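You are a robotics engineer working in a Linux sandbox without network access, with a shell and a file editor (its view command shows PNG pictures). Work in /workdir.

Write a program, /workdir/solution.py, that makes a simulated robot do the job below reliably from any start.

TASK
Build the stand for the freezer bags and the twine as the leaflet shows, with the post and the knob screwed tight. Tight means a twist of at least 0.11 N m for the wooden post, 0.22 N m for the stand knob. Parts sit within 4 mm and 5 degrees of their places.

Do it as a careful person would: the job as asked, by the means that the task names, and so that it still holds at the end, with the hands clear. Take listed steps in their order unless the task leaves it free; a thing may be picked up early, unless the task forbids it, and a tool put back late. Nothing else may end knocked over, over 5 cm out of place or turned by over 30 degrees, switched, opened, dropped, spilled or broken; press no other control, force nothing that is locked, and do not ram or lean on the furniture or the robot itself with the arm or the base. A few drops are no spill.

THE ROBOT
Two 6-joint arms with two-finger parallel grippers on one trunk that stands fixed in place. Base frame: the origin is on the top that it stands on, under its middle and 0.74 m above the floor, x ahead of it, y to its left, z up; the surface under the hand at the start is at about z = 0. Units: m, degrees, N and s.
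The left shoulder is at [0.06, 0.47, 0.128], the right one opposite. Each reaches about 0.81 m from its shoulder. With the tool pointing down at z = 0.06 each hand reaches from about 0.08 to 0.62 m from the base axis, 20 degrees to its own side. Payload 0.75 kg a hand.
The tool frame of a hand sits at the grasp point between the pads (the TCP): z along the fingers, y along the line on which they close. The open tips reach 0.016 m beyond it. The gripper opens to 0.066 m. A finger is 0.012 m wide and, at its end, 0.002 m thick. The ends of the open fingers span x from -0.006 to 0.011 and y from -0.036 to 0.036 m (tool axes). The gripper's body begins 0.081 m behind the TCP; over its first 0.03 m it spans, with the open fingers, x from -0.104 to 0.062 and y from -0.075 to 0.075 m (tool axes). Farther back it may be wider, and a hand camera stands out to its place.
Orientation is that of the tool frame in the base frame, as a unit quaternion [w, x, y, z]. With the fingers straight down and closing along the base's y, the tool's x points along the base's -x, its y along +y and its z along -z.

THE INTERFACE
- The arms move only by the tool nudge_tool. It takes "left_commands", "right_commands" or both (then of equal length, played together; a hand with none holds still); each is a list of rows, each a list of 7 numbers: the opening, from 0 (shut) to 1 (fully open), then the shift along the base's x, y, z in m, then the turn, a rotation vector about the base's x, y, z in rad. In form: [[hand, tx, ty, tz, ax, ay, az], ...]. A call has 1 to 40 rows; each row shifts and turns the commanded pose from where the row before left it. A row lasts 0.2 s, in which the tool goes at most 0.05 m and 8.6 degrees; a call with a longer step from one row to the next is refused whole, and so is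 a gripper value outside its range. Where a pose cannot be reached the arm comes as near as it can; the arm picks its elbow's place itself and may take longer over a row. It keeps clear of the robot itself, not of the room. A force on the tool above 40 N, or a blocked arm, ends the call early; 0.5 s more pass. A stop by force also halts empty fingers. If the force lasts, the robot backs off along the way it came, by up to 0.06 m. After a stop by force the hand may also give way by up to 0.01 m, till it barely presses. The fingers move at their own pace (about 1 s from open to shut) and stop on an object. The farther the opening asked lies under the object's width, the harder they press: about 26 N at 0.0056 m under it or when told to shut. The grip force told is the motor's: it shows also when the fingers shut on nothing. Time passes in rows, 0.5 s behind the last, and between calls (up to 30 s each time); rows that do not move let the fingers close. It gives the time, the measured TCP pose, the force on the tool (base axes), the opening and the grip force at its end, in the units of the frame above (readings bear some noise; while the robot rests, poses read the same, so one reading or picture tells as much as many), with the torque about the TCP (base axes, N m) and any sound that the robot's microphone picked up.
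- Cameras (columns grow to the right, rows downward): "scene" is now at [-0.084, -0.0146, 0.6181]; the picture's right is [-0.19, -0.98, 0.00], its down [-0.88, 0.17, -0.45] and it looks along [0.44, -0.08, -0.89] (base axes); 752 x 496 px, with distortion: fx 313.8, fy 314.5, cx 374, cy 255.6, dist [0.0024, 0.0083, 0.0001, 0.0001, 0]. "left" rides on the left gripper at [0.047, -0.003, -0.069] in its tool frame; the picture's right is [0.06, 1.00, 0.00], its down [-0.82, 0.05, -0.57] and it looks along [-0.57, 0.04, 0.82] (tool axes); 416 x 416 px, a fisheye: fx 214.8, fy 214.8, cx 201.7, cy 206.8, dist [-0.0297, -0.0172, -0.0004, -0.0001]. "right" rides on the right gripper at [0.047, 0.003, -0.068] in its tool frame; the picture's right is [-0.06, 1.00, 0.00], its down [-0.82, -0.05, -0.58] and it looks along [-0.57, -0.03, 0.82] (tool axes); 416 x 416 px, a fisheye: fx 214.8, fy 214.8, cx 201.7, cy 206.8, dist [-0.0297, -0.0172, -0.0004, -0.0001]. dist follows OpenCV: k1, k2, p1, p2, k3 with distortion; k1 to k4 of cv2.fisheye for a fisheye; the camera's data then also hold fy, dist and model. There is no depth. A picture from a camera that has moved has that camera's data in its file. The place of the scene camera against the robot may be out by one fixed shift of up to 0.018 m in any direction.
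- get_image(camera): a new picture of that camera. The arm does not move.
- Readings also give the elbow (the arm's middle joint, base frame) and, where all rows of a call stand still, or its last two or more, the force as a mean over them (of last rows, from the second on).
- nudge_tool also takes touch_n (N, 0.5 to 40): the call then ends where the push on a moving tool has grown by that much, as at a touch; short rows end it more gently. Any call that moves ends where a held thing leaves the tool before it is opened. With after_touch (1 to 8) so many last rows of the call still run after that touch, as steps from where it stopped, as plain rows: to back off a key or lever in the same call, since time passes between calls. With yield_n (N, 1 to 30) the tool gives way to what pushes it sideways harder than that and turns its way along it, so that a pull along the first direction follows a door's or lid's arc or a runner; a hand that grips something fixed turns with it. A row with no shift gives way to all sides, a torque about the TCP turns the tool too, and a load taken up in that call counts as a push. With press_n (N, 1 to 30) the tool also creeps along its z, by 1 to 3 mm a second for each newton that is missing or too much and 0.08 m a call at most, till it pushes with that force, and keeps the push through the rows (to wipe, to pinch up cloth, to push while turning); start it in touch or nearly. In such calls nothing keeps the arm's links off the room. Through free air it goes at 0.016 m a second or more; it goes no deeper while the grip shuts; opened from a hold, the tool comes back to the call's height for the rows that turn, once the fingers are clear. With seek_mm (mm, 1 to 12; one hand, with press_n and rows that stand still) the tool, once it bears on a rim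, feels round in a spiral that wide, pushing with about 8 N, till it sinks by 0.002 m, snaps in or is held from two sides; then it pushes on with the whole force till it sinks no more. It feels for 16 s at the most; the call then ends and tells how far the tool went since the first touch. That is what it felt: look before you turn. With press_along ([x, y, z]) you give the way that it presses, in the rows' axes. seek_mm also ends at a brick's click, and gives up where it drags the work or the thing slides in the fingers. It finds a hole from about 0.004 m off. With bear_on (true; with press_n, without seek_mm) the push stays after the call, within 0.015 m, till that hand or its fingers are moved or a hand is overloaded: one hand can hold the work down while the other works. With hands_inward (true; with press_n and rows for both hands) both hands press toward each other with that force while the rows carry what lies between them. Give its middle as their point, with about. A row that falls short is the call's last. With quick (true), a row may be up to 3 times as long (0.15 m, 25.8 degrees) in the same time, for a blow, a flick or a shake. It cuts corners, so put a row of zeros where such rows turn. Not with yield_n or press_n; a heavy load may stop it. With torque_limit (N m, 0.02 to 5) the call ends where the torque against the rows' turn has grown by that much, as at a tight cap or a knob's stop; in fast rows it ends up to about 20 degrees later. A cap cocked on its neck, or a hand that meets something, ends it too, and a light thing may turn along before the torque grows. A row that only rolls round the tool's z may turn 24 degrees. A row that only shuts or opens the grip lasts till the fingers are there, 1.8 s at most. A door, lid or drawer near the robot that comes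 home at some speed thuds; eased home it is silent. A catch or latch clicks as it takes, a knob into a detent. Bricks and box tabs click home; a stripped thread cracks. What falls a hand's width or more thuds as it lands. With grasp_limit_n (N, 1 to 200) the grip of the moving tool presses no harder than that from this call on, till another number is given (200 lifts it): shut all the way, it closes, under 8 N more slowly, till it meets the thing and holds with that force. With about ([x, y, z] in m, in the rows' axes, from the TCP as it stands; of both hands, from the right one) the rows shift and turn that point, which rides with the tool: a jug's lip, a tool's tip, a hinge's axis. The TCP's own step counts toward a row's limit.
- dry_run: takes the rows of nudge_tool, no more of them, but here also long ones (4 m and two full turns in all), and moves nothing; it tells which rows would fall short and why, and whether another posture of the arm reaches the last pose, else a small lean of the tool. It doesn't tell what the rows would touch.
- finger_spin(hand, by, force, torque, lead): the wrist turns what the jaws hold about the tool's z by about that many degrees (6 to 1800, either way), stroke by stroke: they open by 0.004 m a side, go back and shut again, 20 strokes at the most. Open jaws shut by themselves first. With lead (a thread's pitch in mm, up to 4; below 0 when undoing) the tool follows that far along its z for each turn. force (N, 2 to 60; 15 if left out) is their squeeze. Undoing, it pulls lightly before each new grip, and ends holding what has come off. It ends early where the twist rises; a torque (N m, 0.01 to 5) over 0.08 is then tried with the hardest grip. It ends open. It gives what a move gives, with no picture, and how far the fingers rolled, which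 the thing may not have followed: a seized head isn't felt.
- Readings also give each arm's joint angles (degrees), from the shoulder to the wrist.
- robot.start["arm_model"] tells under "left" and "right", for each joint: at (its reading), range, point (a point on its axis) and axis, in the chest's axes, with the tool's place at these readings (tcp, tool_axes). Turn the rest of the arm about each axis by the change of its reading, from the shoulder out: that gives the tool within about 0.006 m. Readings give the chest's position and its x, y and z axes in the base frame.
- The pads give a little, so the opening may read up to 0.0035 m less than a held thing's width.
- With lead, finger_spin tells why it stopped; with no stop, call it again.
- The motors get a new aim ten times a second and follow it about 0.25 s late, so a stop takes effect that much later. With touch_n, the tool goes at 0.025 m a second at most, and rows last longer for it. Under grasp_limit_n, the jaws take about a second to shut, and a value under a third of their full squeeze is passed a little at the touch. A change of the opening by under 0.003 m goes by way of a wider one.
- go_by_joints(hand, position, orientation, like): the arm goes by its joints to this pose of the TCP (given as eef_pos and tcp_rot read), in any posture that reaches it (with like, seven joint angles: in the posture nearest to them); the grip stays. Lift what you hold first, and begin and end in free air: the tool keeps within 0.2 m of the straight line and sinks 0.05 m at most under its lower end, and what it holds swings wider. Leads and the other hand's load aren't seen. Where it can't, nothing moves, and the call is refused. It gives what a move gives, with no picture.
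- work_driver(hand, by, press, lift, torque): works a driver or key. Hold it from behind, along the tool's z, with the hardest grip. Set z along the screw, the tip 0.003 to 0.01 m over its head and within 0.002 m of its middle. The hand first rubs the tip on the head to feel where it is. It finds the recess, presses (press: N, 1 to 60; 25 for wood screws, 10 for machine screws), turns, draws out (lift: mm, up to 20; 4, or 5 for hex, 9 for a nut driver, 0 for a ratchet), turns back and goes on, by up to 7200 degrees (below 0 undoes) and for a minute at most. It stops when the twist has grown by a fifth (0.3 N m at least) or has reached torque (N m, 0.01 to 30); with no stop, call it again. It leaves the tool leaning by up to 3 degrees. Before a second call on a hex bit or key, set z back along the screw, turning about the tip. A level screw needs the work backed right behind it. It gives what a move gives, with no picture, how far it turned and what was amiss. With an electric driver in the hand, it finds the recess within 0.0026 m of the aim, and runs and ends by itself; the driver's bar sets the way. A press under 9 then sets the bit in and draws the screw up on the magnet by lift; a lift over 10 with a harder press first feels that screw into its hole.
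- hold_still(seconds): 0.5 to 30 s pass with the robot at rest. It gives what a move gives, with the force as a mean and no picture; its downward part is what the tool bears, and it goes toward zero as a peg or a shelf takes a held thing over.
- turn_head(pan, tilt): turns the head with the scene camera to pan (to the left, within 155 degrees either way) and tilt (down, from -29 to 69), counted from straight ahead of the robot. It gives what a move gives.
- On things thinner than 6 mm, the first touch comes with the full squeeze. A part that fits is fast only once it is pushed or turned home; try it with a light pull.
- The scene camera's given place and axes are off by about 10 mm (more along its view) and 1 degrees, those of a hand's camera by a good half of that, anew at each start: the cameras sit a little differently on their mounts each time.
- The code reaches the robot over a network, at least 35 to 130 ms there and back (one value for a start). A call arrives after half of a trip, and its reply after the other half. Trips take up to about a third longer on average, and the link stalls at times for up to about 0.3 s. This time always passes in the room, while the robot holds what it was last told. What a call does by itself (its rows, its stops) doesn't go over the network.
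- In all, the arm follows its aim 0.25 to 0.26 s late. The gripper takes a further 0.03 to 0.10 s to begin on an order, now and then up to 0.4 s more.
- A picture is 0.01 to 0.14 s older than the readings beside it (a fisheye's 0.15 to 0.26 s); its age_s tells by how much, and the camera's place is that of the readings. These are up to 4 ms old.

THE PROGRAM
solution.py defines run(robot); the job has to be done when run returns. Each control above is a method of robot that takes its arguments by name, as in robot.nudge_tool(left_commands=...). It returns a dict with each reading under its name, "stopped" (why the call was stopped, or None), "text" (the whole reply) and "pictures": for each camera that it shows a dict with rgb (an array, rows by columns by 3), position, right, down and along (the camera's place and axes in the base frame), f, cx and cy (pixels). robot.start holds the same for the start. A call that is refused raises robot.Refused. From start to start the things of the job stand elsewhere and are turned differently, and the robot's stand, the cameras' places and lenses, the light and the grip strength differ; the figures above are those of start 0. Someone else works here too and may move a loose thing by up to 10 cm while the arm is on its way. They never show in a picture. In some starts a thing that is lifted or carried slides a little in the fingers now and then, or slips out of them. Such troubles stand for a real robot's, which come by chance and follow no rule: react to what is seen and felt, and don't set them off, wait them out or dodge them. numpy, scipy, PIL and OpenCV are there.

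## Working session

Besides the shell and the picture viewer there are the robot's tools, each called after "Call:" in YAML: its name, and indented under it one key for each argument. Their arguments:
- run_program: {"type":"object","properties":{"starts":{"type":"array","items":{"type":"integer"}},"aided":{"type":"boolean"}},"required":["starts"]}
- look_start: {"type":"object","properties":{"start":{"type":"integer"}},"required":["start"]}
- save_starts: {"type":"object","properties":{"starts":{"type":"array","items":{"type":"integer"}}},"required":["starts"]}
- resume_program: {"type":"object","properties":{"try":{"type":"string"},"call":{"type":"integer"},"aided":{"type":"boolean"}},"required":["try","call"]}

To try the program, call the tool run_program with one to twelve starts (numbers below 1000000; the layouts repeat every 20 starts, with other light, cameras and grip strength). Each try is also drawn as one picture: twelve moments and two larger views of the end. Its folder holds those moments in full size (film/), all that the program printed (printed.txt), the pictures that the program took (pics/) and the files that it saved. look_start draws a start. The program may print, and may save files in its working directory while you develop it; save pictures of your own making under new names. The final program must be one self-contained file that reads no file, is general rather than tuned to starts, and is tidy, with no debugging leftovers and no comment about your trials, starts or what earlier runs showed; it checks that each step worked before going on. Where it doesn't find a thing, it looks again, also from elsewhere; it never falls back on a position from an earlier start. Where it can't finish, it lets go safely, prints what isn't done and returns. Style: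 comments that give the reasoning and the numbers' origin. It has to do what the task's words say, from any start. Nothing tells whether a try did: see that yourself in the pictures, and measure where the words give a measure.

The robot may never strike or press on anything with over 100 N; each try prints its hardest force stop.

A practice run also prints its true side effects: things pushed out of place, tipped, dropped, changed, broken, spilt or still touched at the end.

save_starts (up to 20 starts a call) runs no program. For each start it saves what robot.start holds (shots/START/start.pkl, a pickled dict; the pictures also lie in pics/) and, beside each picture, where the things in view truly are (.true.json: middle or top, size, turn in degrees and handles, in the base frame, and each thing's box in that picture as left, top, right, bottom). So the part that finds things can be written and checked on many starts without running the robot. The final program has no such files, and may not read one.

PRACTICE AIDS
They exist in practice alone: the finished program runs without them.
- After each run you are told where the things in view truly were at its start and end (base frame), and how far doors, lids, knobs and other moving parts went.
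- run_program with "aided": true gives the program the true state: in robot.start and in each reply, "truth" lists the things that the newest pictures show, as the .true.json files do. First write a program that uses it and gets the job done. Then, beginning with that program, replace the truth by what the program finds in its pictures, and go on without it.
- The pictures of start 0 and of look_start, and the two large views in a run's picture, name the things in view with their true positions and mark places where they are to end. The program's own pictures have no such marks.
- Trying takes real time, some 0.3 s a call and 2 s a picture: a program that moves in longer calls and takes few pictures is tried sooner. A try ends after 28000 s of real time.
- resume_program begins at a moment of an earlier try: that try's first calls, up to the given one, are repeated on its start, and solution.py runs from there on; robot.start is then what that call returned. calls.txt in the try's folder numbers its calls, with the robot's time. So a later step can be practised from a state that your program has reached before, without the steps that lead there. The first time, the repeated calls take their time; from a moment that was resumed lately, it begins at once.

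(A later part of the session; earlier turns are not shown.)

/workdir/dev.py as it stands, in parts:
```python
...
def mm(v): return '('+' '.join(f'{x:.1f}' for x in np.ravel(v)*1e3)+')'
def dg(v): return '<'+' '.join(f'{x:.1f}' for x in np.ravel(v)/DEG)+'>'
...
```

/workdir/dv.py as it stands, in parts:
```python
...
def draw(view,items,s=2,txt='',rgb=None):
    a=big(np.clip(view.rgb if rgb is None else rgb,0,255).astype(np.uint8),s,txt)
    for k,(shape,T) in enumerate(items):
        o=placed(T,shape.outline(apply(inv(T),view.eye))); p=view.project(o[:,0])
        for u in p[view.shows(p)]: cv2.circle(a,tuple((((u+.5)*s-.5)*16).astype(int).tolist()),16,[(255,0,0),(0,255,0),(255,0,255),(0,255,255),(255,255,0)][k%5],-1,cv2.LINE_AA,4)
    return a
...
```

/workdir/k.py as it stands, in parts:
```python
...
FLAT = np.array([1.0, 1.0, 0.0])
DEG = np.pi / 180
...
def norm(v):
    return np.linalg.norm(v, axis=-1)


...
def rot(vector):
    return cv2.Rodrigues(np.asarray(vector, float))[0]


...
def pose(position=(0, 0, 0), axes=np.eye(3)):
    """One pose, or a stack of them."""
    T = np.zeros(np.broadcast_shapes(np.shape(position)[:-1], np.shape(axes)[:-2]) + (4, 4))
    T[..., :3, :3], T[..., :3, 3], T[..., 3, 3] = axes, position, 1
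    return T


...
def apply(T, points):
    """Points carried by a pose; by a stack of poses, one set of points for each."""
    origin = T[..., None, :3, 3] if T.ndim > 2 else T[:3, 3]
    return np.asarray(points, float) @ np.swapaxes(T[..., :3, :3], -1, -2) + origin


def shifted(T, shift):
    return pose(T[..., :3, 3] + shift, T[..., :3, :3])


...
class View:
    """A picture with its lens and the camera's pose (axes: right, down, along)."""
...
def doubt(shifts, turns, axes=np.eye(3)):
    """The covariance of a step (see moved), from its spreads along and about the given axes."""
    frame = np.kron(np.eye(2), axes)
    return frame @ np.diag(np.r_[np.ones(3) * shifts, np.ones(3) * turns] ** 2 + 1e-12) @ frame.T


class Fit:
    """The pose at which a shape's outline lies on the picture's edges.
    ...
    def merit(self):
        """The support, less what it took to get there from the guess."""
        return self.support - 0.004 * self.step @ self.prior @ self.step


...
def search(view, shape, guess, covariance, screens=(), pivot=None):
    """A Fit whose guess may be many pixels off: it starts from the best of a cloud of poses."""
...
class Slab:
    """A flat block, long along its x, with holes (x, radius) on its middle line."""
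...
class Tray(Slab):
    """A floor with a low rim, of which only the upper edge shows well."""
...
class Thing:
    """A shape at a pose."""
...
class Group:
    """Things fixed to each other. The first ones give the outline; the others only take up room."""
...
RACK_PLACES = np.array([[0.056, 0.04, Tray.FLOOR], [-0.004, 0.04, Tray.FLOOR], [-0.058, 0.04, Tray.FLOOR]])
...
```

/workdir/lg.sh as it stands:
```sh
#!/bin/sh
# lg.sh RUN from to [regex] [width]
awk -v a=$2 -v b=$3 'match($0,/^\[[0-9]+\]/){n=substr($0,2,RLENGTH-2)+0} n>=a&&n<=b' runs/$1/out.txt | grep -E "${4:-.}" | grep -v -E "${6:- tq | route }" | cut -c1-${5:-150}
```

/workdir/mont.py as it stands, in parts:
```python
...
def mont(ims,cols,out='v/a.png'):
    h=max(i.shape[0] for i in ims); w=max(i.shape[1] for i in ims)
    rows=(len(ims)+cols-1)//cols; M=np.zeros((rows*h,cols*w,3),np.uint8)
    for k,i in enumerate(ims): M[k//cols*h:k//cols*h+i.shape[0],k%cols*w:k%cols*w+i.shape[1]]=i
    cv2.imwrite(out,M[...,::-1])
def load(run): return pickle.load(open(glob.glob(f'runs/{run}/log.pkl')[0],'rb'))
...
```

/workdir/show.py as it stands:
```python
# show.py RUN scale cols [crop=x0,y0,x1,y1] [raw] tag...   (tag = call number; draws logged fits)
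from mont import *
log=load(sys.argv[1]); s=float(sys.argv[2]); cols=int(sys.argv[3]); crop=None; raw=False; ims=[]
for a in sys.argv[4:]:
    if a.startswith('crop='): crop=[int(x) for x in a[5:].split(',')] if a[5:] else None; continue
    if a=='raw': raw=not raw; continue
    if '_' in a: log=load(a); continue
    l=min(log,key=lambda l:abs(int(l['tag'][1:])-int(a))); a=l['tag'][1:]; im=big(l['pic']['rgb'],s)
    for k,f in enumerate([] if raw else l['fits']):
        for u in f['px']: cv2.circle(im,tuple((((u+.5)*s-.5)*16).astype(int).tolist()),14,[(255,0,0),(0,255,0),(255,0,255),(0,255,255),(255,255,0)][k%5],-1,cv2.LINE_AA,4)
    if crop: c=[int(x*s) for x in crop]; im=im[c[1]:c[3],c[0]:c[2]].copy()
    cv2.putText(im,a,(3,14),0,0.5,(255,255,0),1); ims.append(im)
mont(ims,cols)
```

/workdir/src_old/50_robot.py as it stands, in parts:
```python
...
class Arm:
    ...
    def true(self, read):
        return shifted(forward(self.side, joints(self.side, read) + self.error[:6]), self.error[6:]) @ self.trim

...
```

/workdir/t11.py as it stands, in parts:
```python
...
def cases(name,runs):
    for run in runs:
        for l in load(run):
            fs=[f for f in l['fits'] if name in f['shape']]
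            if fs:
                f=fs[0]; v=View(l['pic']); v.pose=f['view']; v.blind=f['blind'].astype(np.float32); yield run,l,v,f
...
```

```bash
cd /workdir && cat dv.py mont.py; grep -h "spot rod" runs/02[67]_*/out.txt | cut -c1-130; ./lg.sh 027_start3 0 2000 "== |inspect|SLIDE|again|survey" 130
```

```text
from k import *
from mont import *
np.set_printoptions(precision=4,suppress=True,linewidth=170)
def mm(v): return (np.asarray(v)*1e3).round(1)
def dg(v): return (np.asarray(v)/DEG).round(2)
def start(i): return pickle.load(open(f'shots/{i}/start.pkl','rb'))
def draw(view,items,s=2,txt='',rgb=None):
    a=big(np.clip(view.rgb if rgb is None else rgb,0,255).astype(np.uint8),s,txt)
    for k,(shape,T) in enumerate(items):
        o=placed(T,shape.outline(apply(inv(T),view.eye))); p=view.project(o[:,0])
        for u in p[view.shows(p)]: cv2.circle(a,tuple((((u+.5)*s-.5)*16).astype(int).tolist()),16,[(255,0,0),(0,255,0),(255,0,255),(0,255,255),(255,255,0)][k%5],-1,cv2.LINE_AA,4)
    return a
def logged(run,tag,k=-1):
    l=[l for l in load(run) if l['tag']==f'c{tag}'][0]; v=View(l['pic']); f=l['fits'][k]; v.pose=f['view']; v.blind=f['blind'].astype(np.float32); return l,v,f
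import sys,pickle,cv2,numpy as np,glob
def mont(ims,cols,out='v/a.png'):
    h=max(i.shape[0] for i in ims); w=max(i.shape[1] for i in ims)
    rows=(len(ims)+cols-1)//cols; M=np.zeros((rows*h,cols*w,3),np.uint8)
    for k,i in enumerate(ims): M[k//cols*h:k//cols*h+i.shape[0],k%cols*w:k%cols*w+i.shape[1]]=i
    cv2.imwrite(out,M[...,::-1])
def load(run): return pickle.load(open(glob.glob(f'runs/{run}/log.pkl')[0],'rb'))
def big(a,s,txt=''):
    a=cv2.resize(np.ascontiguousarray(a),None,fx=s,fy=s,interpolation=cv2.INTER_CUBIC if s>1 else cv2.INTER_AREA)
    cv2.putText(a,txt,(3,14),0,0.5,(255,255,0),1); return a
if __name__=='__main__':
    log=load(sys.argv[1]); s=float(sys.argv[2]); cols=int(sys.argv[3])
    idx=[int(a) for a in sys.argv[4:]] or range(len(log))
    ims=[]
    for i in idx:
        a=log[i]['pic']['rgb']
        if a.shape[1]>416: a=a[:416,168:584]
        ims.append(big(a,s,f"{i} {log[i]['cam']} {log[i]['tag']}"))
    mont(ims,cols)
[268]  spot rod 0.84:45 moved (7.4 5.3 -0.1) <-0.0 -0.1> err(-5.3 7.4 -0.6) tilt0 z0.004
[282]  spot rod 0.87:47 moved (1.1 0.9 -0.1) <0.1 0.3> err(-4.1 8.3 -0.7) tilt0 z0.004
[340]  spot rod 0.83:50 moved (0.4 0.1 -0.5) <-0.0 0.0> err(-1.5 5.4 -1.0) tilt0 z0.006
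[349]  spot rod 0.85:46 moved (8.4 2.9 -0.0) <-0.2 0.2> err(-3.6 6.1 -0.5) tilt0 z0.004
[362]  spot rod 0.71:39 moved (0.9 0.7 1.0) <-0.2 0.5> err(-2.7 6.8 0.5) tilt0 z0.004
[413]  spot rod 0.93:52 moved (-0.5 0.1 -1.1) <0.0 0.0> err(-2.1 6.9 -1.6) tilt0 z0.006
[262]  spot rod 0.80:43 moved (3.2 2.3 -0.1) <-0.4 -0.1> err(-6.2 2.1 -0.6) tilt0 z0.004
[275]  spot rod 0.83:45 moved (-1.1 0.5 -1.3) <-0.6 -0.1> err(-7.3 2.5 -1.9) tilt0 z0.004
[329]  spot rod 0.78:44 moved (1.5 0.8 -0.2) <-0.1 0.0> err(-5.6 3.8 -0.7) tilt0 z0.006
[337]  spot rod 0.74:40 moved (-1.0 -0.8 -0.3) <-0.3 -0.1> err(-6.0 0.3 -0.8) tilt0 z0.004
[350]  spot rod 0.79:43 moved (-0.1 1.1 -1.3) <-0.5 -0.1> err(-6.0 1.4 -2.0) tilt0 z0.004
[415]  spot rod 0.82:46 moved (-0.4 -0.1 -0.2) <-0.0 -0.0> err(-5.1 2.7 -0.7) tilt0 z0.006
[246]  spot rod 0.74:40 moved (1.4 5.7 0.0) <-0.3 1.0> err(-3.5 0.4 -0.5) tilt0 z0.004
[258]  spot rod 0.74:40 moved (-0.5 1.0 -0.2) <-0.3 0.6> err(-4.1 1.3 -0.7) tilt0 z0.004
[307]  spot rod 0.75:42 moved (-0.1 0.4 -1.6) <-0.1 0.1> err(-2.8 1.1 -2.1) tilt0 z0.006
[315]  spot rod 0.87:47 moved (-0.4 5.9 0.1) <-0.5 0.2> err(-3.5 0.2 -0.4) tilt0 z0.004
[329]  spot rod 0.78:44 moved (1.3 1.0 0.4) <-0.4 -0.2> err(-2.2 1.2 -0.0) tilt0 z0.004
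[386]  spot rod 0.90:52 moved (0.0 0.1 -0.2) <-0.1 0.0> err(-3.8 1.2 -0.7) tilt0 z0.006
[248]  spot rod 0.79:44 moved (-4.0 1.6 -0.2) <-0.2 0.0> err(4.2 -1.2 -0.7) tilt0 z0.004
[261]  spot rod 0.78:42 moved (-0.3 1.0 -0.7) <0.0 0.5> err(3.8 -0.1 -1.4) tilt0 z0.004
[320]  spot rod 0.90:52 moved (0.1 0.4 -1.5) <0.3 0.5> err(0.2 3.0 -2.0) tilt0 z0.006
[329]  spot rod 0.84:47 moved (-8.3 6.8 -0.1) <-0.6 0.1> err(1.2 2.7 -0.6) tilt0 z0.004
[343]  spot rod 0.73:39 moved (0.1 -0.1 -0.4) <-0.5 -0.0> err(1.3 2.5 -1.0) tilt0 z0.004
[404]  spot rod 0.71:41 moved (0.4 0.4 -0.5) <-0.0 -0.0> err(1.7 3.3 -1.0) tilt0 z0.006
[253]  spot rod 0.85:46 moved (5.4 6.3 -0.2) <-0.4 -0.3> err(-5.7 6.6 -0.7) tilt0 z0.004
[268]  spot rod 0.85:46 moved (0.9 0.4 0.2) <-0.0 0.1> err(-4.8 7.1 -0.6) tilt0 z0.004
[323]  spot rod 0.87:52 moved (0.6 0.0 0.0) <0.3 0.0> err(-3.5 4.8 -0.5) tilt0 z0.006
[332]  spot rod 0.83:45 moved (4.6 4.3 -0.6) <0.1 0.5> err(-5.3 5.5 -1.1) tilt0 z0.004
[346]  spot rod 0.75:40 moved (1.0 0.5 2.2) <0.1 0.6> err(-4.3 6.0 1.1) tilt0 z0.004
[395]  spot rod 0.95:53 moved (-0.4 0.1 -0.7) <0.0 0.1> err(-3.1 6.7 -1.2) tilt0 z0.006
[267]  spot rod 0.94:51 moved (-1.4 0.4 -0.0) <-0.1 -0.4> err(-8.6 1.5 -0.5) tilt0 z0.004
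[280]  spot rod 0.67:36 moved (0.4 0.1 -1.3) <-0.2 0.0> err(-8.2 1.6 -1.8) tilt0 z0.004
[345]  spot rod 0.80:45 moved (1.1 1.0 -0.4) <-0.1 -0.1> err(-6.3 2.8 -0.9) tilt0 z0.006
[353]  spot rod 0.76:41 moved (7.6 -6.2 -0.5) <-0.1 -0.3> err(-6.1 -0.6 -1.0) tilt0 z0.004
[367]  spot rod 0.73:40 moved (-0.1 -0.4 -0.9) <0.0 0.7> err(-6.1 -1.0 -1.9) tilt0 z0.004
[420]  spot rod 0.87:49 moved (-0.5 0.0 -1.2) <-0.1 0.0> err(-7.4 3.2 -1.7) tilt0 z0.006
[239]  spot rod 0.81:44 moved (0.2 6.3 0.3) <0.0 -0.1> err(-5.0 1.9 -0.2) tilt0 z0.004
[252]  spot rod 0.81:44 moved (0.9 -0.1 0.4) <-0.2 0.4> err(-4.1 1.7 0.1) tilt0 z0.004
[299]  spot rod 0.80:45 moved (0.0 0.3 -1.2) <-0.1 0.1> err(-2.3 1.1 -1.7) tilt0 z0.006
[307]  spot rod 0.83:45 moved (1.9 4.9 -0.2) <-0.5 0.1> err(-2.8 0.2 -0.7) tilt0 z0.004
[321]  spot rod 0.79:44 moved (0.5 0.7 0.6) <-0.5 0.2> err(-2.2 0.9 -0.1) tilt0 z0.004
[379]  spot rod 0.93:52 moved (-0.0 0.1 -0.5) <0.1 0.1> err(-3.6 1.0 -1.0) tilt0 z0.006
[250]  spot rod 0.56:30 moved (-1.9 -7.7 0.4) <-0.5 -0.3> err(0.8 -12.2 -0.1) tilt0 z0.004
[264]  spot rod 0.55:30 moved (1.6 1.0 -0.6) <-0.5 -0.3> err(3.4 -11.1 -0.7) tilt1 z0.004
[290]  spot rod 0.60:32 moved (3.4 -7.2 0.1) <-2.6 -1.1> err(9.9 -15.3 -0.4) tilt4 z0.004
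[323]  spot rod 0.64:36 moved (1.4 0.2 -0.6) <-1.4 -0.6> err(8.0 -7.9 -1.1) tilt4 z0.004
[338]  spot rod 0.58:29 moved (0.5 2.7 -1.8) <-1.3 -0.3> err(8.4 -5.2 -2.9) tilt4 z0.004
[10] == prepare t 13.3
[13] survey base:16 roll:16 tray:25 tray:15 post:22 rod:24 rod:25 spoo:11 yoke:14 knob:18
[41] == draw_near t 75.8
[41] == fit post t 75.8
[43] survey base:1 roll:3 tray:6 tray:3 post:7 rod:5 rod:6 spoo:4 yoke:3 knob:3
[114]  inspect post (-0.1 0.3 2.9)
[114] == tighten post t 152.5
[118]  inspect post (0.6 0.4 5.3)
[136]  inspect post (0.7 0.5 3.9)
[150]  inspect post (0.5 0.7 3.5)
[173]  inspect post (0.6 0.7 2.6)
[191]  inspect post (0.3 0.8 1.7)
[210]  inspect post (0.6 0.7 0.0)
[231]  inspect post (0.9 0.6 -1.5)
[231] == fit rod t 310.2
[235] survey base:1 roll:5 tray:7 tray:4 rod:7 rod:7 spoo:3 yoke:3 knob:7
[267]  SLIDE rod (1.1 5.8 -1.3) tilt 0 0 w 0.0089 rows 3
[299]  inspect rod (0.3 -0.1 -1.2)
[299] == fit rod t 386.3
[303] survey base:2 roll:5 tray:7 tray:5 rod:7 spoo:3 yoke:3 knob:6
[379]  inspect rod (0.1 -0.0 -0.5)
[379] == fit bag roll t 474.2
[383] survey base:3 roll:6 tray:6 tray:5 spoo:3 yoke:3 knob:7
[458]  inspect bag roll (-0.5 2.2 2.6)
[458] == fit twine spool t 564.7
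[463] survey base:3 tray:5 tray:5 spoo:3 yoke:3 knob:7
[537]  inspect twine spool (-0.1 -1.1 2.6)
[537] == fit yoke t 651.5
[542] survey base:2 tray:5 tray:4 yoke:4 knob:5
[603]  inspect yoke (-0.8 1.1 -0.3)
[603] == fit knob t 724.1
[607] survey base:2 tray:4 tray:4 knob:6
[670]  inspect knob (0.3 -0.2 7.3)
[670] == tighten knob t 797.2
[674]  inspect knob (-0.3 0.2 6.5)
[691]  inspect knob (0.3 -0.4 5.6)
[705]  inspect knob (-0.4 0.8 5.1)
[719]  inspect knob (-0.4 0.8 4.6)
[730]  inspect knob (-0.2 0.5 3.6)
[746]  inspect knob (0.1 0.8 1.8)
[761]  inspect knob (0.1 1.4 1.4)
[774]  inspect knob (-0.4 0.3 -0.1)
[798]  inspect knob (-0.5 0.4 -0.8)
```

```bash
cd /workdir && python3 show.py 027_start7 1.0 4 250 264 027_start3 239 252 307 027_start2 267 353 027_start0 253
```

```text
(no output)
```

View /workdir/v/a.png

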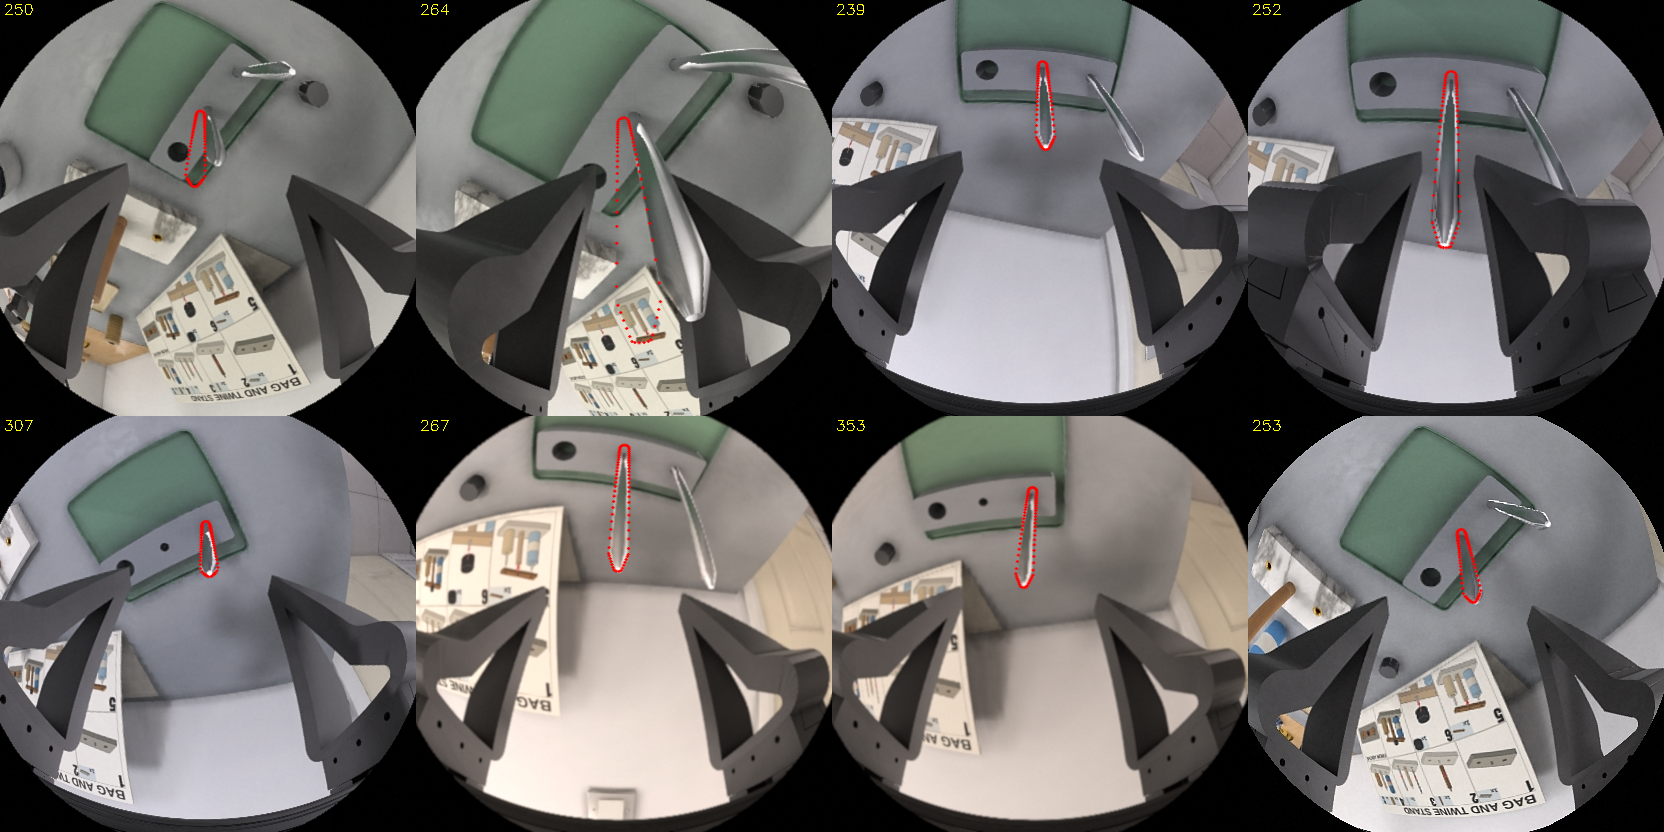

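```bash
cd /workdir && cat > t16.py <<'EOF'
# locate racked parts through the tray in logged hand views
from t11 import *
import glob
runs=[r[5:] for r in sorted(glob.glob('runs/02[4-7]_*'))]
def tray(p): return Group([Thing(Tray(p[0],p[1],p[2]), pose()), Thing(Slab(p[3],p[4],p[5],[(p[7],p[8]),(p[9],p[11]),(p[10],p[11])]), pose([0,p[6],Tray.FLOOR]))])
P0=np.array([.2,.19,.01,.178,.044,.03,.04,.056,.013,-.004,-.058,.006])
D=[]
for name in('ROD','POST'):
  for run,l,v,f in cases(name,runs):
    tt=[t for t in l['truth'] if t['name']=='post tray']
    if not tt or f['cov'][0,0]<5e-5: continue
    t=tt[0]
    if norm((f['pose'][:3,3]-t['centre'])[:2])>.1: continue
    D.append((run,l,v,f,t,name))
if __name__=='__main__':
  ims=[]
  for run,l,v,f,t,name in D:
    best=None
    for flip in (0,180):
        T=pose(np.array(t['centre'])*FLAT,rot(Z*(t['yaw']+flip)*DEG))
        d=[norm((apply(T,p)-f['guess'][:3,3])[:2]) for p in RACK_PLACES]
        if best is None or min(d)<best[0]: best=(min(d),T,np.argmin(d))
    T=best[1]; k=best[2]
    fit=search(v,tray(P0),T,doubt([.008,.008,.002],[DEG,DEG,2*DEG]))
    own=apply(inv(fit.pose),apply(f['pose'],Z*.12))-RACK_PLACES[k]-Z*.12
    print(run,l['tag'],name,round(fit.support,2),round(fit.count),mm(fit.step[:3]),dg(fit.step[3:]),mm(own),round(f['support'],2))
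    if len(ims)<40: ims.append(draw(v,[(tray(P0),fit.pose)],2.5,l['tag'])[:560,150:900])
  mont(ims[::7][:4],2)
EOF
python3 t16.py
```

```text
027_start0 c253 ROD 0.76 135 [-4.3  3.1 -1.8] [-0.5   0.29  1.34] [-1.8 -1.4  1.9] 0.85
027_start0 c332 ROD 0.67 149 [-3.3  3.2 -0. ] [-1.24  0.58  0.88] [ 0.2 -2.6  1.1] 0.83
027_start2 c267 ROD 0.54 101 [-10.2   0.9  -1.3] [ 0.13 -1.75  0.07] [-0.7  5.2  0. ] 0.94
027_start2 c353 ROD 0.47 98 [-4.2  0.5  1.3] [-0.42 -0.02  0.29] [ 2.7 -1.8 -1.4] 0.76
027_start3 c239 ROD 0.56 113 [-3.6 -0.5  0.9] [-0.18  0.71  0.61] [-1.6 -2.2 -0.1] 0.81
027_start3 c307 ROD 0.71 108 [-1.8 -2.5 -1.6] [1.25 1.2  0.27] [-6.4 -2.9  0.3] 0.83
027_start7 c250 ROD 0.64 133 [ 0.6 -0.1 -5.7] [ 0.48 -1.07 -0.16] [11.1  2.4  5.4] 0.56
027_start7 c290 ROD 0.66 137 [ 0.8  1.  -3.3] [-0.06 -1.76 -0.21] [12.9  8.6  1.9] 0.6
027_start7 c323 ROD 0.66 138 [ 1.3  0.6 -4.5] [-0.1  -1.58 -0.16] [4.9 6.4 2.7] 0.64
027_start0 c56 POST 0.55 68 [-2.   3.2 -2.8] [0.58 1.55 0.34] [-4.4 -3.3  3.7] 0.9
027_start2 c54 POST 0.56 92 [-11.4   3.1   1. ] [-1.96 -0.75 -0.63] [ 5.4  6.4 -4.8] 0.93
027_start3 c47 POST 0.61 132 [-3.2  1.   0. ] [0.93 0.65 0.55] [-3.8 -0.1  0.5] 0.89
027_start7 c59 POST 0.63 117 [ 1.6  2.  -4.3] [ 0.55 -1.57 -0.44] [-1.6  5.5  3.5] 0.9
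```

View /workdir/v/a.png

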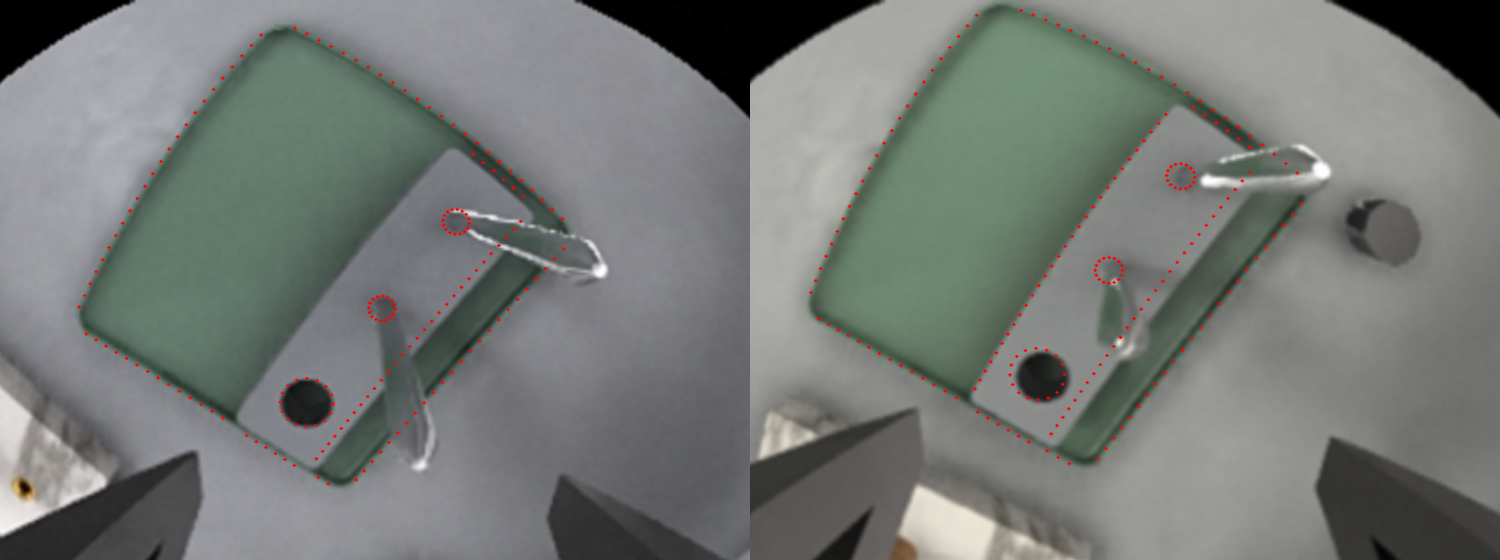

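```bash
cd /workdir && cat > t17.py <<'EOF'
from t16 import *
import json
# true rack places
for i in range(0,20,4):
    tr=json.load(open(glob.glob(f'shots/{i}/pics/*scene*.true.json')[0])) if glob.glob(f'shots/{i}/pics/*scene*.true.json') else None
    tr=tr if isinstance(tr,list) else tr.get('things',tr)
    t=[t for t in tr if t['name']=='post tray']
    if not t: continue
    t=t[0]; T=pose(np.array(t['centre'])*FLAT,rot(Z*t['yaw']*DEG))
    print(i,{k:v for k,v in t.items() if k in('size','foot_top_z')},[(u['name'][-4:],mm(apply(inv(T),u['centre'])[:2]).tolist()) for u in tr if u['name'] in('wooden post','pointed rod')])
E=[]
for run in runs:
  for l in load(run):
    if l['cam']=='scene' or not l['fits']: continue
    f=l['fits'][0]
    if 'shape' not in f or not ({'ROD','POST','ROD_POINT'}&set(f['shape'])): continue
    tt=[t for t in l['truth'] if t['name']=='post tray']
    if not tt or norm((f['pose'][:3,3]-tt[0]['centre'])[:2])>.1: continue
    t=tt[0]; v=View(l['pic']); v.pose=f['view']; v.blind=f['blind'].astype(np.float32)
    best=None
    for flip in (0,180):
        T=pose(np.array(t['centre'])*FLAT,rot(Z*(t['yaw']+flip)*DEG))
        d=[norm((apply(T,p)-f['guess'][:3,3])[:2]) for p in RACK_PLACES]
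        if best is None or min(d)<best[0]: best=(min(d),T,np.argmin(d))
    E.append((v,best[1]))
print(len(E))
def rack(p): return Group([Thing(Slab(p[0],p[1],p[2],[(p[3],p[4]),(p[5],p[7]),(p[6],p[7])]), pose([0,.04,Tray.FLOOR]))])
p=np.array([178,52,30,56,13,-4,-58,6.])
E=[(v,search(v,rack(p/1e3),T,doubt([.008,.008,.0005],[.3*DEG,.3*DEG,2*DEG])).pose) for v,T in E]
def score(p):
    fs=[Fit(v,rack(p/1e3),T,doubt([.003,.003,.0005],[.3*DEG,.3*DEG,1*DEG])) for v,T in E]
    return np.mean([f.merit() for f in fs]),np.mean([f.step[2] for f in fs])*1e3
best=score(p); print(p,best)
for st in (2,1,.5):
  for rep in range(2):
    for i in range(len(p)):
        for sg in(1,-1):
            while True:
                q=p.copy(); q[i]+=sg*st; s=score(q)
                if s[0]>best[0]+.0005: p,best=q,s
                else: break
  print(p,best)
EOF
python3 t17.py
```

```text
0 {'size': [0.2, 0.19, 0.034], 'foot_top_z': [0.0, 0.034]} [(' rod', [-58.0, 39.7]), (' rod', [-4.1, 40.3]), ('post', [56.0, 40.9])]
4 {'size': [0.2, 0.19, 0.034], 'foot_top_z': [0.0, 0.034]} [(' rod', [-58.0, 39.7]), (' rod', [-4.1, 40.3]), ('post', [55.8, 39.9])]
8 {'size': [0.2, 0.19, 0.034], 'foot_top_z': [0.0, 0.034]} [(' rod', [-58.0, 40.0]), (' rod', [-4.0, 40.0]), ('post', [56.0, 40.0])]
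12 {'size': [0.2, 0.19, 0.034], 'foot_top_z': [0.0, 0.034]} [(' rod', [-57.4, 39.9]), (' rod', [-3.8, 39.3]), ('post', [56.4, 39.7])]
16 {'size': [0.2, 0.19, 0.034], 'foot_top_z': [0.0, 0.034]} [(' rod', [-57.4, 39.1]), (' rod', [-4.3, 39.4]), ('post', [55.9, 40.2])]
123
[178.  52.  30.  56.  13.  -4. -58.   6.] (np.float64(0.7175697447637088), np.float64(-0.06588574784405993))
[180.  52.  30.  56.  13.  -4. -58.   6.] (np.float64(0.7188594422831678), np.float64(-0.1181265133676388))
[178.  51.  30.  56.  13.  -4. -58.   6.] (np.float64(0.7295310804764379), np.float64(0.07354652160257023))
[178.5  51.   30.   56.   12.5  -4.  -58.    5.5] (np.float64(0.7353551559510448), np.float64(-0.0883640168100855))
```

```bash
cd /workdir && cat > t18.py <<'EOF'
from t16 import *
RK=Slab(.178,.051,.03,[(.056,.0127),(-.004,.0057),(-.058,.0057)])
G1=Group([Thing(RK,pose([0,.04,Tray.FLOOR]))])
G2=Group([Thing(RK,pose([0,.04,Tray.FLOOR])),Thing(Tray(0.2, 0.19, 0.01), pose())])
G3=Group([Thing(RK,pose([0,.04,Tray.FLOOR])),Thing(Tray(0.198, 0.188, 0.01), pose())])
rng=np.random.default_rng(0)
for run,l,v,f,t,name in D:
    best=None
    for flip in (0,180):
        T=pose(np.array(t['centre'])*FLAT,rot(Z*(t['yaw']+flip)*DEG))
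        d=[norm((apply(T,p)-f['guess'][:3,3])[:2]) for p in RACK_PLACES]
        if best is None or min(d)<best[0]: best=(min(d),T,np.argmin(d))
    T=best[1]; k=best[2]; out=[]
    for G in(G1,G2,G3):
      o=[]
      for r in range(5):
        fit=search(v,G,shifted(T,rng.normal(size=3)*.007*FLAT),doubt([.008,.008,.002],[.5*DEG,.5*DEG,2*DEG]))
        o.append(np.r_[apply(inv(fit.pose),apply(f['pose'],Z*.12))-RACK_PLACES[k]-Z*.12,fit.support])
      o=np.array(o); out.append(f"{mm(np.median(o,0)[:3])} {mm(np.ptp(o[:,:2],axis=0).max())} {o[:,3].min():.2f}")
    print(run[-6:],l['tag'],name,*out,sep=' | ')
EOF
python3 t18.py
```

```text
start0 | c253 | ROD | [-1.9 -0.9 -0.3] 0.0 0.84 | [-3.3 -2.5  3.3] 0.1 0.83 | [-1.7 -1.7  0.8] 0.1 0.88
start0 | c332 | ROD | [-0.2 -0.1 -1.1] 0.2 0.87 | [-1.9 -1.9  3.1] 0.1 0.88 | [-0.2 -1.2  1. ] 0.0 0.90
start2 | c267 | ROD | [-1.  -1.7  5.1] 1.8 0.65 | [-0.2 -4.8  5.8] 2.0 0.62 | [-0.  -2.9  2.5] 0.1 0.68
start2 | c353 | ROD | [ 0.1  2.1 -1.5] 0.1 0.70 | [-2.8 -0.2  3.2] 0.5 0.74 | [-0.8  0.5  1.4] 0.1 0.75
start3 | c239 | ROD | [-1.3 -0.1 -0.2] 0.1 0.81 | [-0.7 -1.3  0.9] 0.1 0.80 | [-1.1 -0.8 -1.3] 0.1 0.86
start3 | c307 | ROD | [-1.2  0.9 -0.4] 0.3 0.77 | [-1.6 -0.6  1.6] 0.1 0.89 | [-0.5  0.5 -0.9] 0.0 0.90
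start7 | c250 | ROD | [13.5 -1.8  0.6] 0.1 0.84 | [11.8 -3.8  4.2] 0.1 0.82 | [13.6 -3.   1.2] 0.0 0.88
start7 | c290 | ROD | [14.1  2.7 -0.1] 0.0 0.88 | [12.9  1.   2.5] 0.2 0.85 | [14.2  1.4  0.6] 0.1 0.92
start7 | c323 | ROD | [ 6.2  1.1 -1.2] 0.1 0.85 | [ 4.8 -0.9  2.5] 0.1 0.84 | [ 6.1 -0.2  0.1] 0.0 0.88
start0 | c56 | POST | [-0.3  0.7 -1.4] 0.9 0.64 | [-2.1 -1.   3. ] 0.0 0.73 | [-0.7 -0.6  0.4] 0.1 0.74
start2 | c54 | POST | [-0.  -0.5  0.7] 7.2 0.38 | [ 3.2 -1.6  3.2] 0.1 0.69 | [ 1.3 -1.2  1.5] 0.0 0.71
start3 | c47 | POST | [-1.3  0.9 -0.5] 0.1 0.56 | [-2.4 -0.2  0.5] 0.1 0.73 | [-3.4  0.6 -1.2] 0.8 0.67
start7 | c59 | POST | [ 0.2 -0.1  1. ] 0.0 0.75 | [ 0.3 -0.6  2. ] 0.3 0.64 | [ 0.1 -0.6  0.6] 0.3 0.75
```

```bash
cd /workdir && grep -h -E "(spot knob|spot twine|spot bag)|inspect (bag|twine)" runs/027_*/out.txt | grep -v "spot knob.*z0.1" | cut -c1-110; python3 - <<'EOF'
from mont import *
l=load('027_start3')[-1]
for t in l['truth']: print({k:v for k,v in t.items() if k not in('box','boxes')})
EOF
python3 t11.py KNOB 2 027_start3 027_start0 027_start2
```

```text
[403]  spot bag roll 0.92:97 moved (0.5 -4.1 4.2) <-0.2 -0.4> err(-0.7 4.1 4.2) tilt0 z0.0
[415]  spot bag roll 0.90:90 moved (0.8 -0.8 -1.4) <-0.2 -0.3> err(0.0 3.3 2.8) tilt0 z0.0
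[476]  spot bag roll 0.85:81 moved (-2.0 2.7 1.5) <-0.2 -0.3> err(-3.1 3.6 1.5) tilt0 z0.026
[476]  inspect bag roll (-1.9 2.7 1.5)
[485]  spot twine spool 0.52:46 moved (6.2 -0.3 3.8) <-0.2 0.0> err(3.0 8.5 3.8) tilt0 z0.0
[497]  spot twine spool 0.74:61 moved (-0.2 -2.3 1.1) <-0.2 -0.5> err(2.9 6.2 4.9) tilt0 z0.0
[559]  spot twine spool 0.67:55 moved (-1.4 -0.3 0.2) <-0.0 0.0> err(-1.4 2.6 0.2) tilt0 z0.026
[559]  inspect twine spool (-1.4 -0.3 0.2)
[635]  spot knob 0.89:39 moved (-0.1 -3.0 -0.2) <-0.1 -0.5> err(0.7 9.9 -0.2) tilt0 z0.0
[646]  spot knob 0.84:37 moved (0.1 0.4 0.5) <-0.1 -0.6> err(0.8 10.3 0.3) tilt0 z0.0
[428]  spot bag roll 0.86:91 moved (3.1 -4.6 0.2) <-0.1 0.3> err(-7.3 2.4 0.2) tilt0 z0.0
[440]  spot bag roll 0.87:86 moved (-0.0 0.3 -2.3) <-0.1 0.5> err(-7.4 2.7 -2.1) tilt0 z0.0
[499]  spot bag roll 0.80:79 moved (1.3 -0.4 2.3) <-0.2 0.2> err(-7.4 1.0 2.3) tilt0 z0.026
[499]  inspect bag roll (0.8 -1.1 2.3)
[508]  spot twine spool 0.85:68 moved (1.5 -1.7 0.8) <0.2 0.2> err(-7.9 2.3 0.8) tilt0 z0.0
[519]  spot twine spool 0.83:70 moved (-0.3 0.6 -1.4) <-0.4 -0.1> err(-8.2 2.9 -0.7) tilt0 z0.0
[584]  spot twine spool 0.77:58 moved (2.6 1.5 2.3) <0.1 -0.0> err(-6.8 -0.2 2.3) tilt0 z0.026
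[584]  inspect twine spool (2.9 -0.5 2.3)
[657]  spot knob 0.93:41 moved (4.0 -3.7 -1.8) <-0.4 -0.0> err(-7.5 -1.3 -1.8) tilt0 z0.0
[668]  spot knob 0.89:39 moved (0.8 -0.5 -0.4) <-0.4 0.1> err(-6.7 -1.8 -2.2) tilt0 z0.0
[387]  spot bag roll 0.89:94 moved (2.7 1.5 3.6) <-0.3 0.4> err(-2.4 4.1 3.6) tilt0 z0.0
[399]  spot bag roll 0.90:94 moved (0.4 0.4 -1.7) <-0.3 0.3> err(-2.0 4.5 1.9) tilt0 z0.0
[458]  spot bag roll 0.88:88 moved (-1.9 -1.2 2.6) <-0.1 0.3> err(-4.3 2.9 2.6) tilt0 z0.026
[458]  inspect bag roll (-0.5 2.2 2.6)
[466]  spot twine spool 0.79:67 moved (2.6 -3.3 2.4) <0.3 0.3> err(2.8 -0.6 2.4) tilt0 z0.0
[477]  spot twine spool 0.79:67 moved (0.1 0.2 -0.5) <0.7 0.5> err(2.9 -0.3 1.9) tilt0 z0.0
[537]  spot twine spool 0.79:60 moved (1.1 0.3 2.6) <-0.2 -0.1> err(-0.5 0.5 2.6) tilt0 z0.026
[537]  inspect twine spool (-0.1 -1.1 2.6)
[611]  spot knob 0.71:31 moved (5.2 1.8 -1.0) <-0.3 0.1> err(-0.1 3.6 -1.0) tilt0 z0.0
[621]  spot knob 0.77:34 moved (0.8 -0.0 0.3) <-0.5 0.1> err(0.7 3.6 -0.7) tilt0 z0.0
{'name': 'marble base', 'centre': [0.24, 0.017, 0.02], 'size': [0.216, 0.104, 0.04], 'yaw': -85.0, 'tilt': 0, 'foot_top_z': [0.0, 0.04]}
{'name': 'pointed rod', 'centre': [0.235, 0.081, 0.095], 'size': [0.01, 0.01, 0.177], 'yaw': -144.0, 'tilt': 0, 'foot_top_z': [0.006, 0.183]}
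{'name': 'pointed rod', 'centre': [0.246, -0.046, 0.095], 'size': [0.01, 0.01, 0.177], 'yaw': -176.0, 'tilt': 0, 'foot_top_z': [0.006, 0.183]}
{'name': 'freezer bag roll', 'centre': [0.233, 0.079, 0.091], 'size': [0.046, 0.046, 0.13], 'yaw': -175.0, 'tilt': 0, 'foot_top_z': [0.026, 0.156]}
{'name': 'twine spool', 'centre': [0.248, -0.046, 0.076], 'size': [0.05, 0.05, 0.1], 'yaw': -158.0, 'tilt': 0, 'foot_top_z': [0.026, 0.126]}
{'name': 'wooden yoke', 'centre': [0.24, 0.017, 0.171], 'size': [0.168, 0.036, 0.01], 'yaw': 95.0, 'tilt': 0, 'foot_top_z': [0.166, 0.176]}
{'name': 'wooden post', 'centre': [0.24, 0.017, 0.107], 'size': [0.024, 0.024, 0.162], 'yaw': -41.0, 'tilt': 0, 'foot_top_z': [0.026, 0.188]}
{'name': 'stand knob', 'centre': [0.24, 0.017, 0.188], 'size': [0.036, 0.036, 0.024], 'yaw': -56.0, 'tilt': 0, 'foot_top_z': [0.176, 0.2]}
{'name': 'refill tray', 'centre': [0.334, -0.286, 0.01], 'size': [0.21, 0.19, 0.02], 'yaw': -93.0, 'tilt': 0, 'foot_top_z': [0.0, 0.02]}
{'name': 'bag stand leaflet', 'centre': [0.575, 0.018, 0.133], 'size': [0.42, 0.193, 0.265], 'yaw': -89.0, 'tilt': 0, 'foot_top_z': [0.0, 0.265]}
{'name': 'blue dish cloth', 'centre': [0.24, -0.698, 0.019], 'corners': [[0.148, -0.76, 0.012], [0.198, -0.808, 0.002], [0.338, -0.732, 0.001], [0.203, -0.607, 0.001]], 'top_z': 0.069, 'own_corners': [[0.335, -0.759, 0.004], [0.288, -0.667, 0.002], [0.203, -0.607, 0.001], [0.198, -0.808, 0.002]], 'lies_open': 0.26}
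{'name': 'post tray', 'centre': [0.314, 0.334, 0.017], 'size': [0.2, 0.19, 0.034], 'yaw': -76.0, 'tilt': 0, 'foot_top_z': [0.0, 0.034]}
['611', '621', '637', '641', '650', '662', '670', '674', '691', '705', '719', '730', '746', '761', '774', '798']
['635', '646', '658', '662', '668', '677', '686', '690', '706', '721', '737', '753', '768', '785', '798', '820', '841']
['657', '668', '683', '687', '696', '703', '713']
```

```bash
cd /workdir && python3 t11.py SPOOL 3 027_start3 477 537 027_start2 519 584 027_start0 497 559
```

```text
['466', '477', '491', '495', '501', '526', '537']
477 0.79 0.79 [ 0.1  0.2 -0.5] [-0.16  0.41 -0.  ]
537 0.79 0.74 [0.9 0.1 3. ] [ 0.15 -0.27 -0.  ]
['508', '519', '533', '538', '545', '573', '584']
519 0.83 0.83 [-0.1  0.7 -1.5] [ 0.45 -0.8  -0.  ]
584 0.77 0.7 [2.5 1.2 2.7] [-0.02  0.16 -0.  ]
['485', '497', '510', '514', '521', '548', '559']
497 0.74 0.8 [-0.3 -3.1  1.5] [ 0.99 -0.15 -0.  ]
559 0.67 0.61 [-1.3 -0.5  0.2] [-0.06 -0.11 -0.  ]
```

View /workdir/v/a.png

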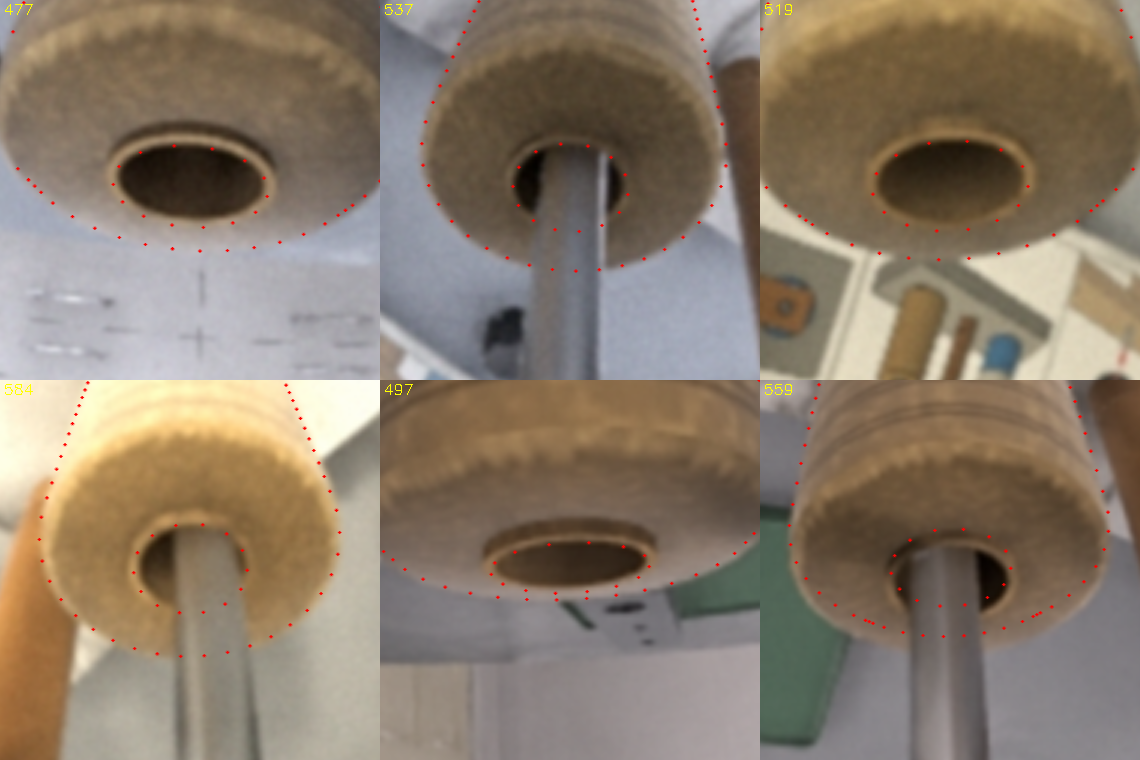

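```bash
cd /workdir && python3 t11.py KNOB 3 at=0.012 027_start3 621 650 027_start2 668 696 027_start0 668 690; ./lg.sh 027_start2 660 720 "load|glide|spot|insp" 140
```

```text
['611', '621', '637', '641', '650', '662', '670', '674', '691', '705', '719', '730', '746', '761', '774', '798']
621 0.77 0.73 [0.7 0.  0.4] [ 0.27 -0.84  0.  ]
650 0.82 0.88 [-0.1  0.2 -0. ] [-0.41 -0.17 -0.  ]
['657', '668', '683', '687', '696', '703', '713']
668 0.89 0.91 [ 1.2 -0.9 -1. ] [-0.25 -0.29 -0.  ]
696 1.0 1.0 [ 0.2 -0.5 -0.4] [0.08 0.16 0.01]
['635', '646', '658', '662', '668', '677', '686', '690', '706', '721', '737', '753', '768', '785', '798', '820', '841']
668 0.85 0.77 [-0.   0.1  0.1] [-0.48 -0.45  0.01]
690 0.66 0.64 [-0.2  0.1 -1.5] [-0.21  0.02  0.  ]
[668]  spot knob 0.89:39 moved (0.8 -0.5 -0.4) <-0.4 0.1> err(-6.7 -1.8 -2.2) tilt0 z0.0
[681]   glide True 3/4/0.7 3/2/1.3 3/-0/2.6 3/7/1.1 6/5/0.4 9/9/1.1 12/12/0.2 2/3/0.6 F -4.3
[683]  load 1.00:20/1.00:20 w 0.0338 slid (-0.4 -0.8 0.4) <0.5 0.1 -0.1> err(-6.1 -1.3 -2.0) tilt0 z0.041
[687]  load 1.00:20/1.00:20 w 0.0338 slid (-0.2 -0.1 0.4) <-0.1 -0.0 0.0> err(-6.7 -1.2 -3.1) tilt0 z0.204
[689]   glide True 3/-0/2.4 3/8/1.3 F -3.0
[694]   glide True 3/3/1.9 2/2/0.4 F 3.5
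[696]  load 1.00:20/1.00:20 w 0.0338 slid (-0.2 0.0 0.2) <0.0 0.2 -0.0> err(-6.1 -2.6 -3.0) tilt1 z0.207
[700]   glide True 3/3/0.4 3/4/0.5 3/4/0.9 2/2/0.6 F 2.2
[701]   glide True 3/5/0.3 F -2.0
[703]  load 0.74:15/0.82:16 w 0.0338 slid (-0.1 -0.1 0.2) <0.0 0.1 0.0> err(-6.3 -1.5 -3.7) tilt1 z0.188
[713]   FAILED spot 0.96:51/0.17:8
[713]   FAILED inspect 0.96:51/0.17:8
```

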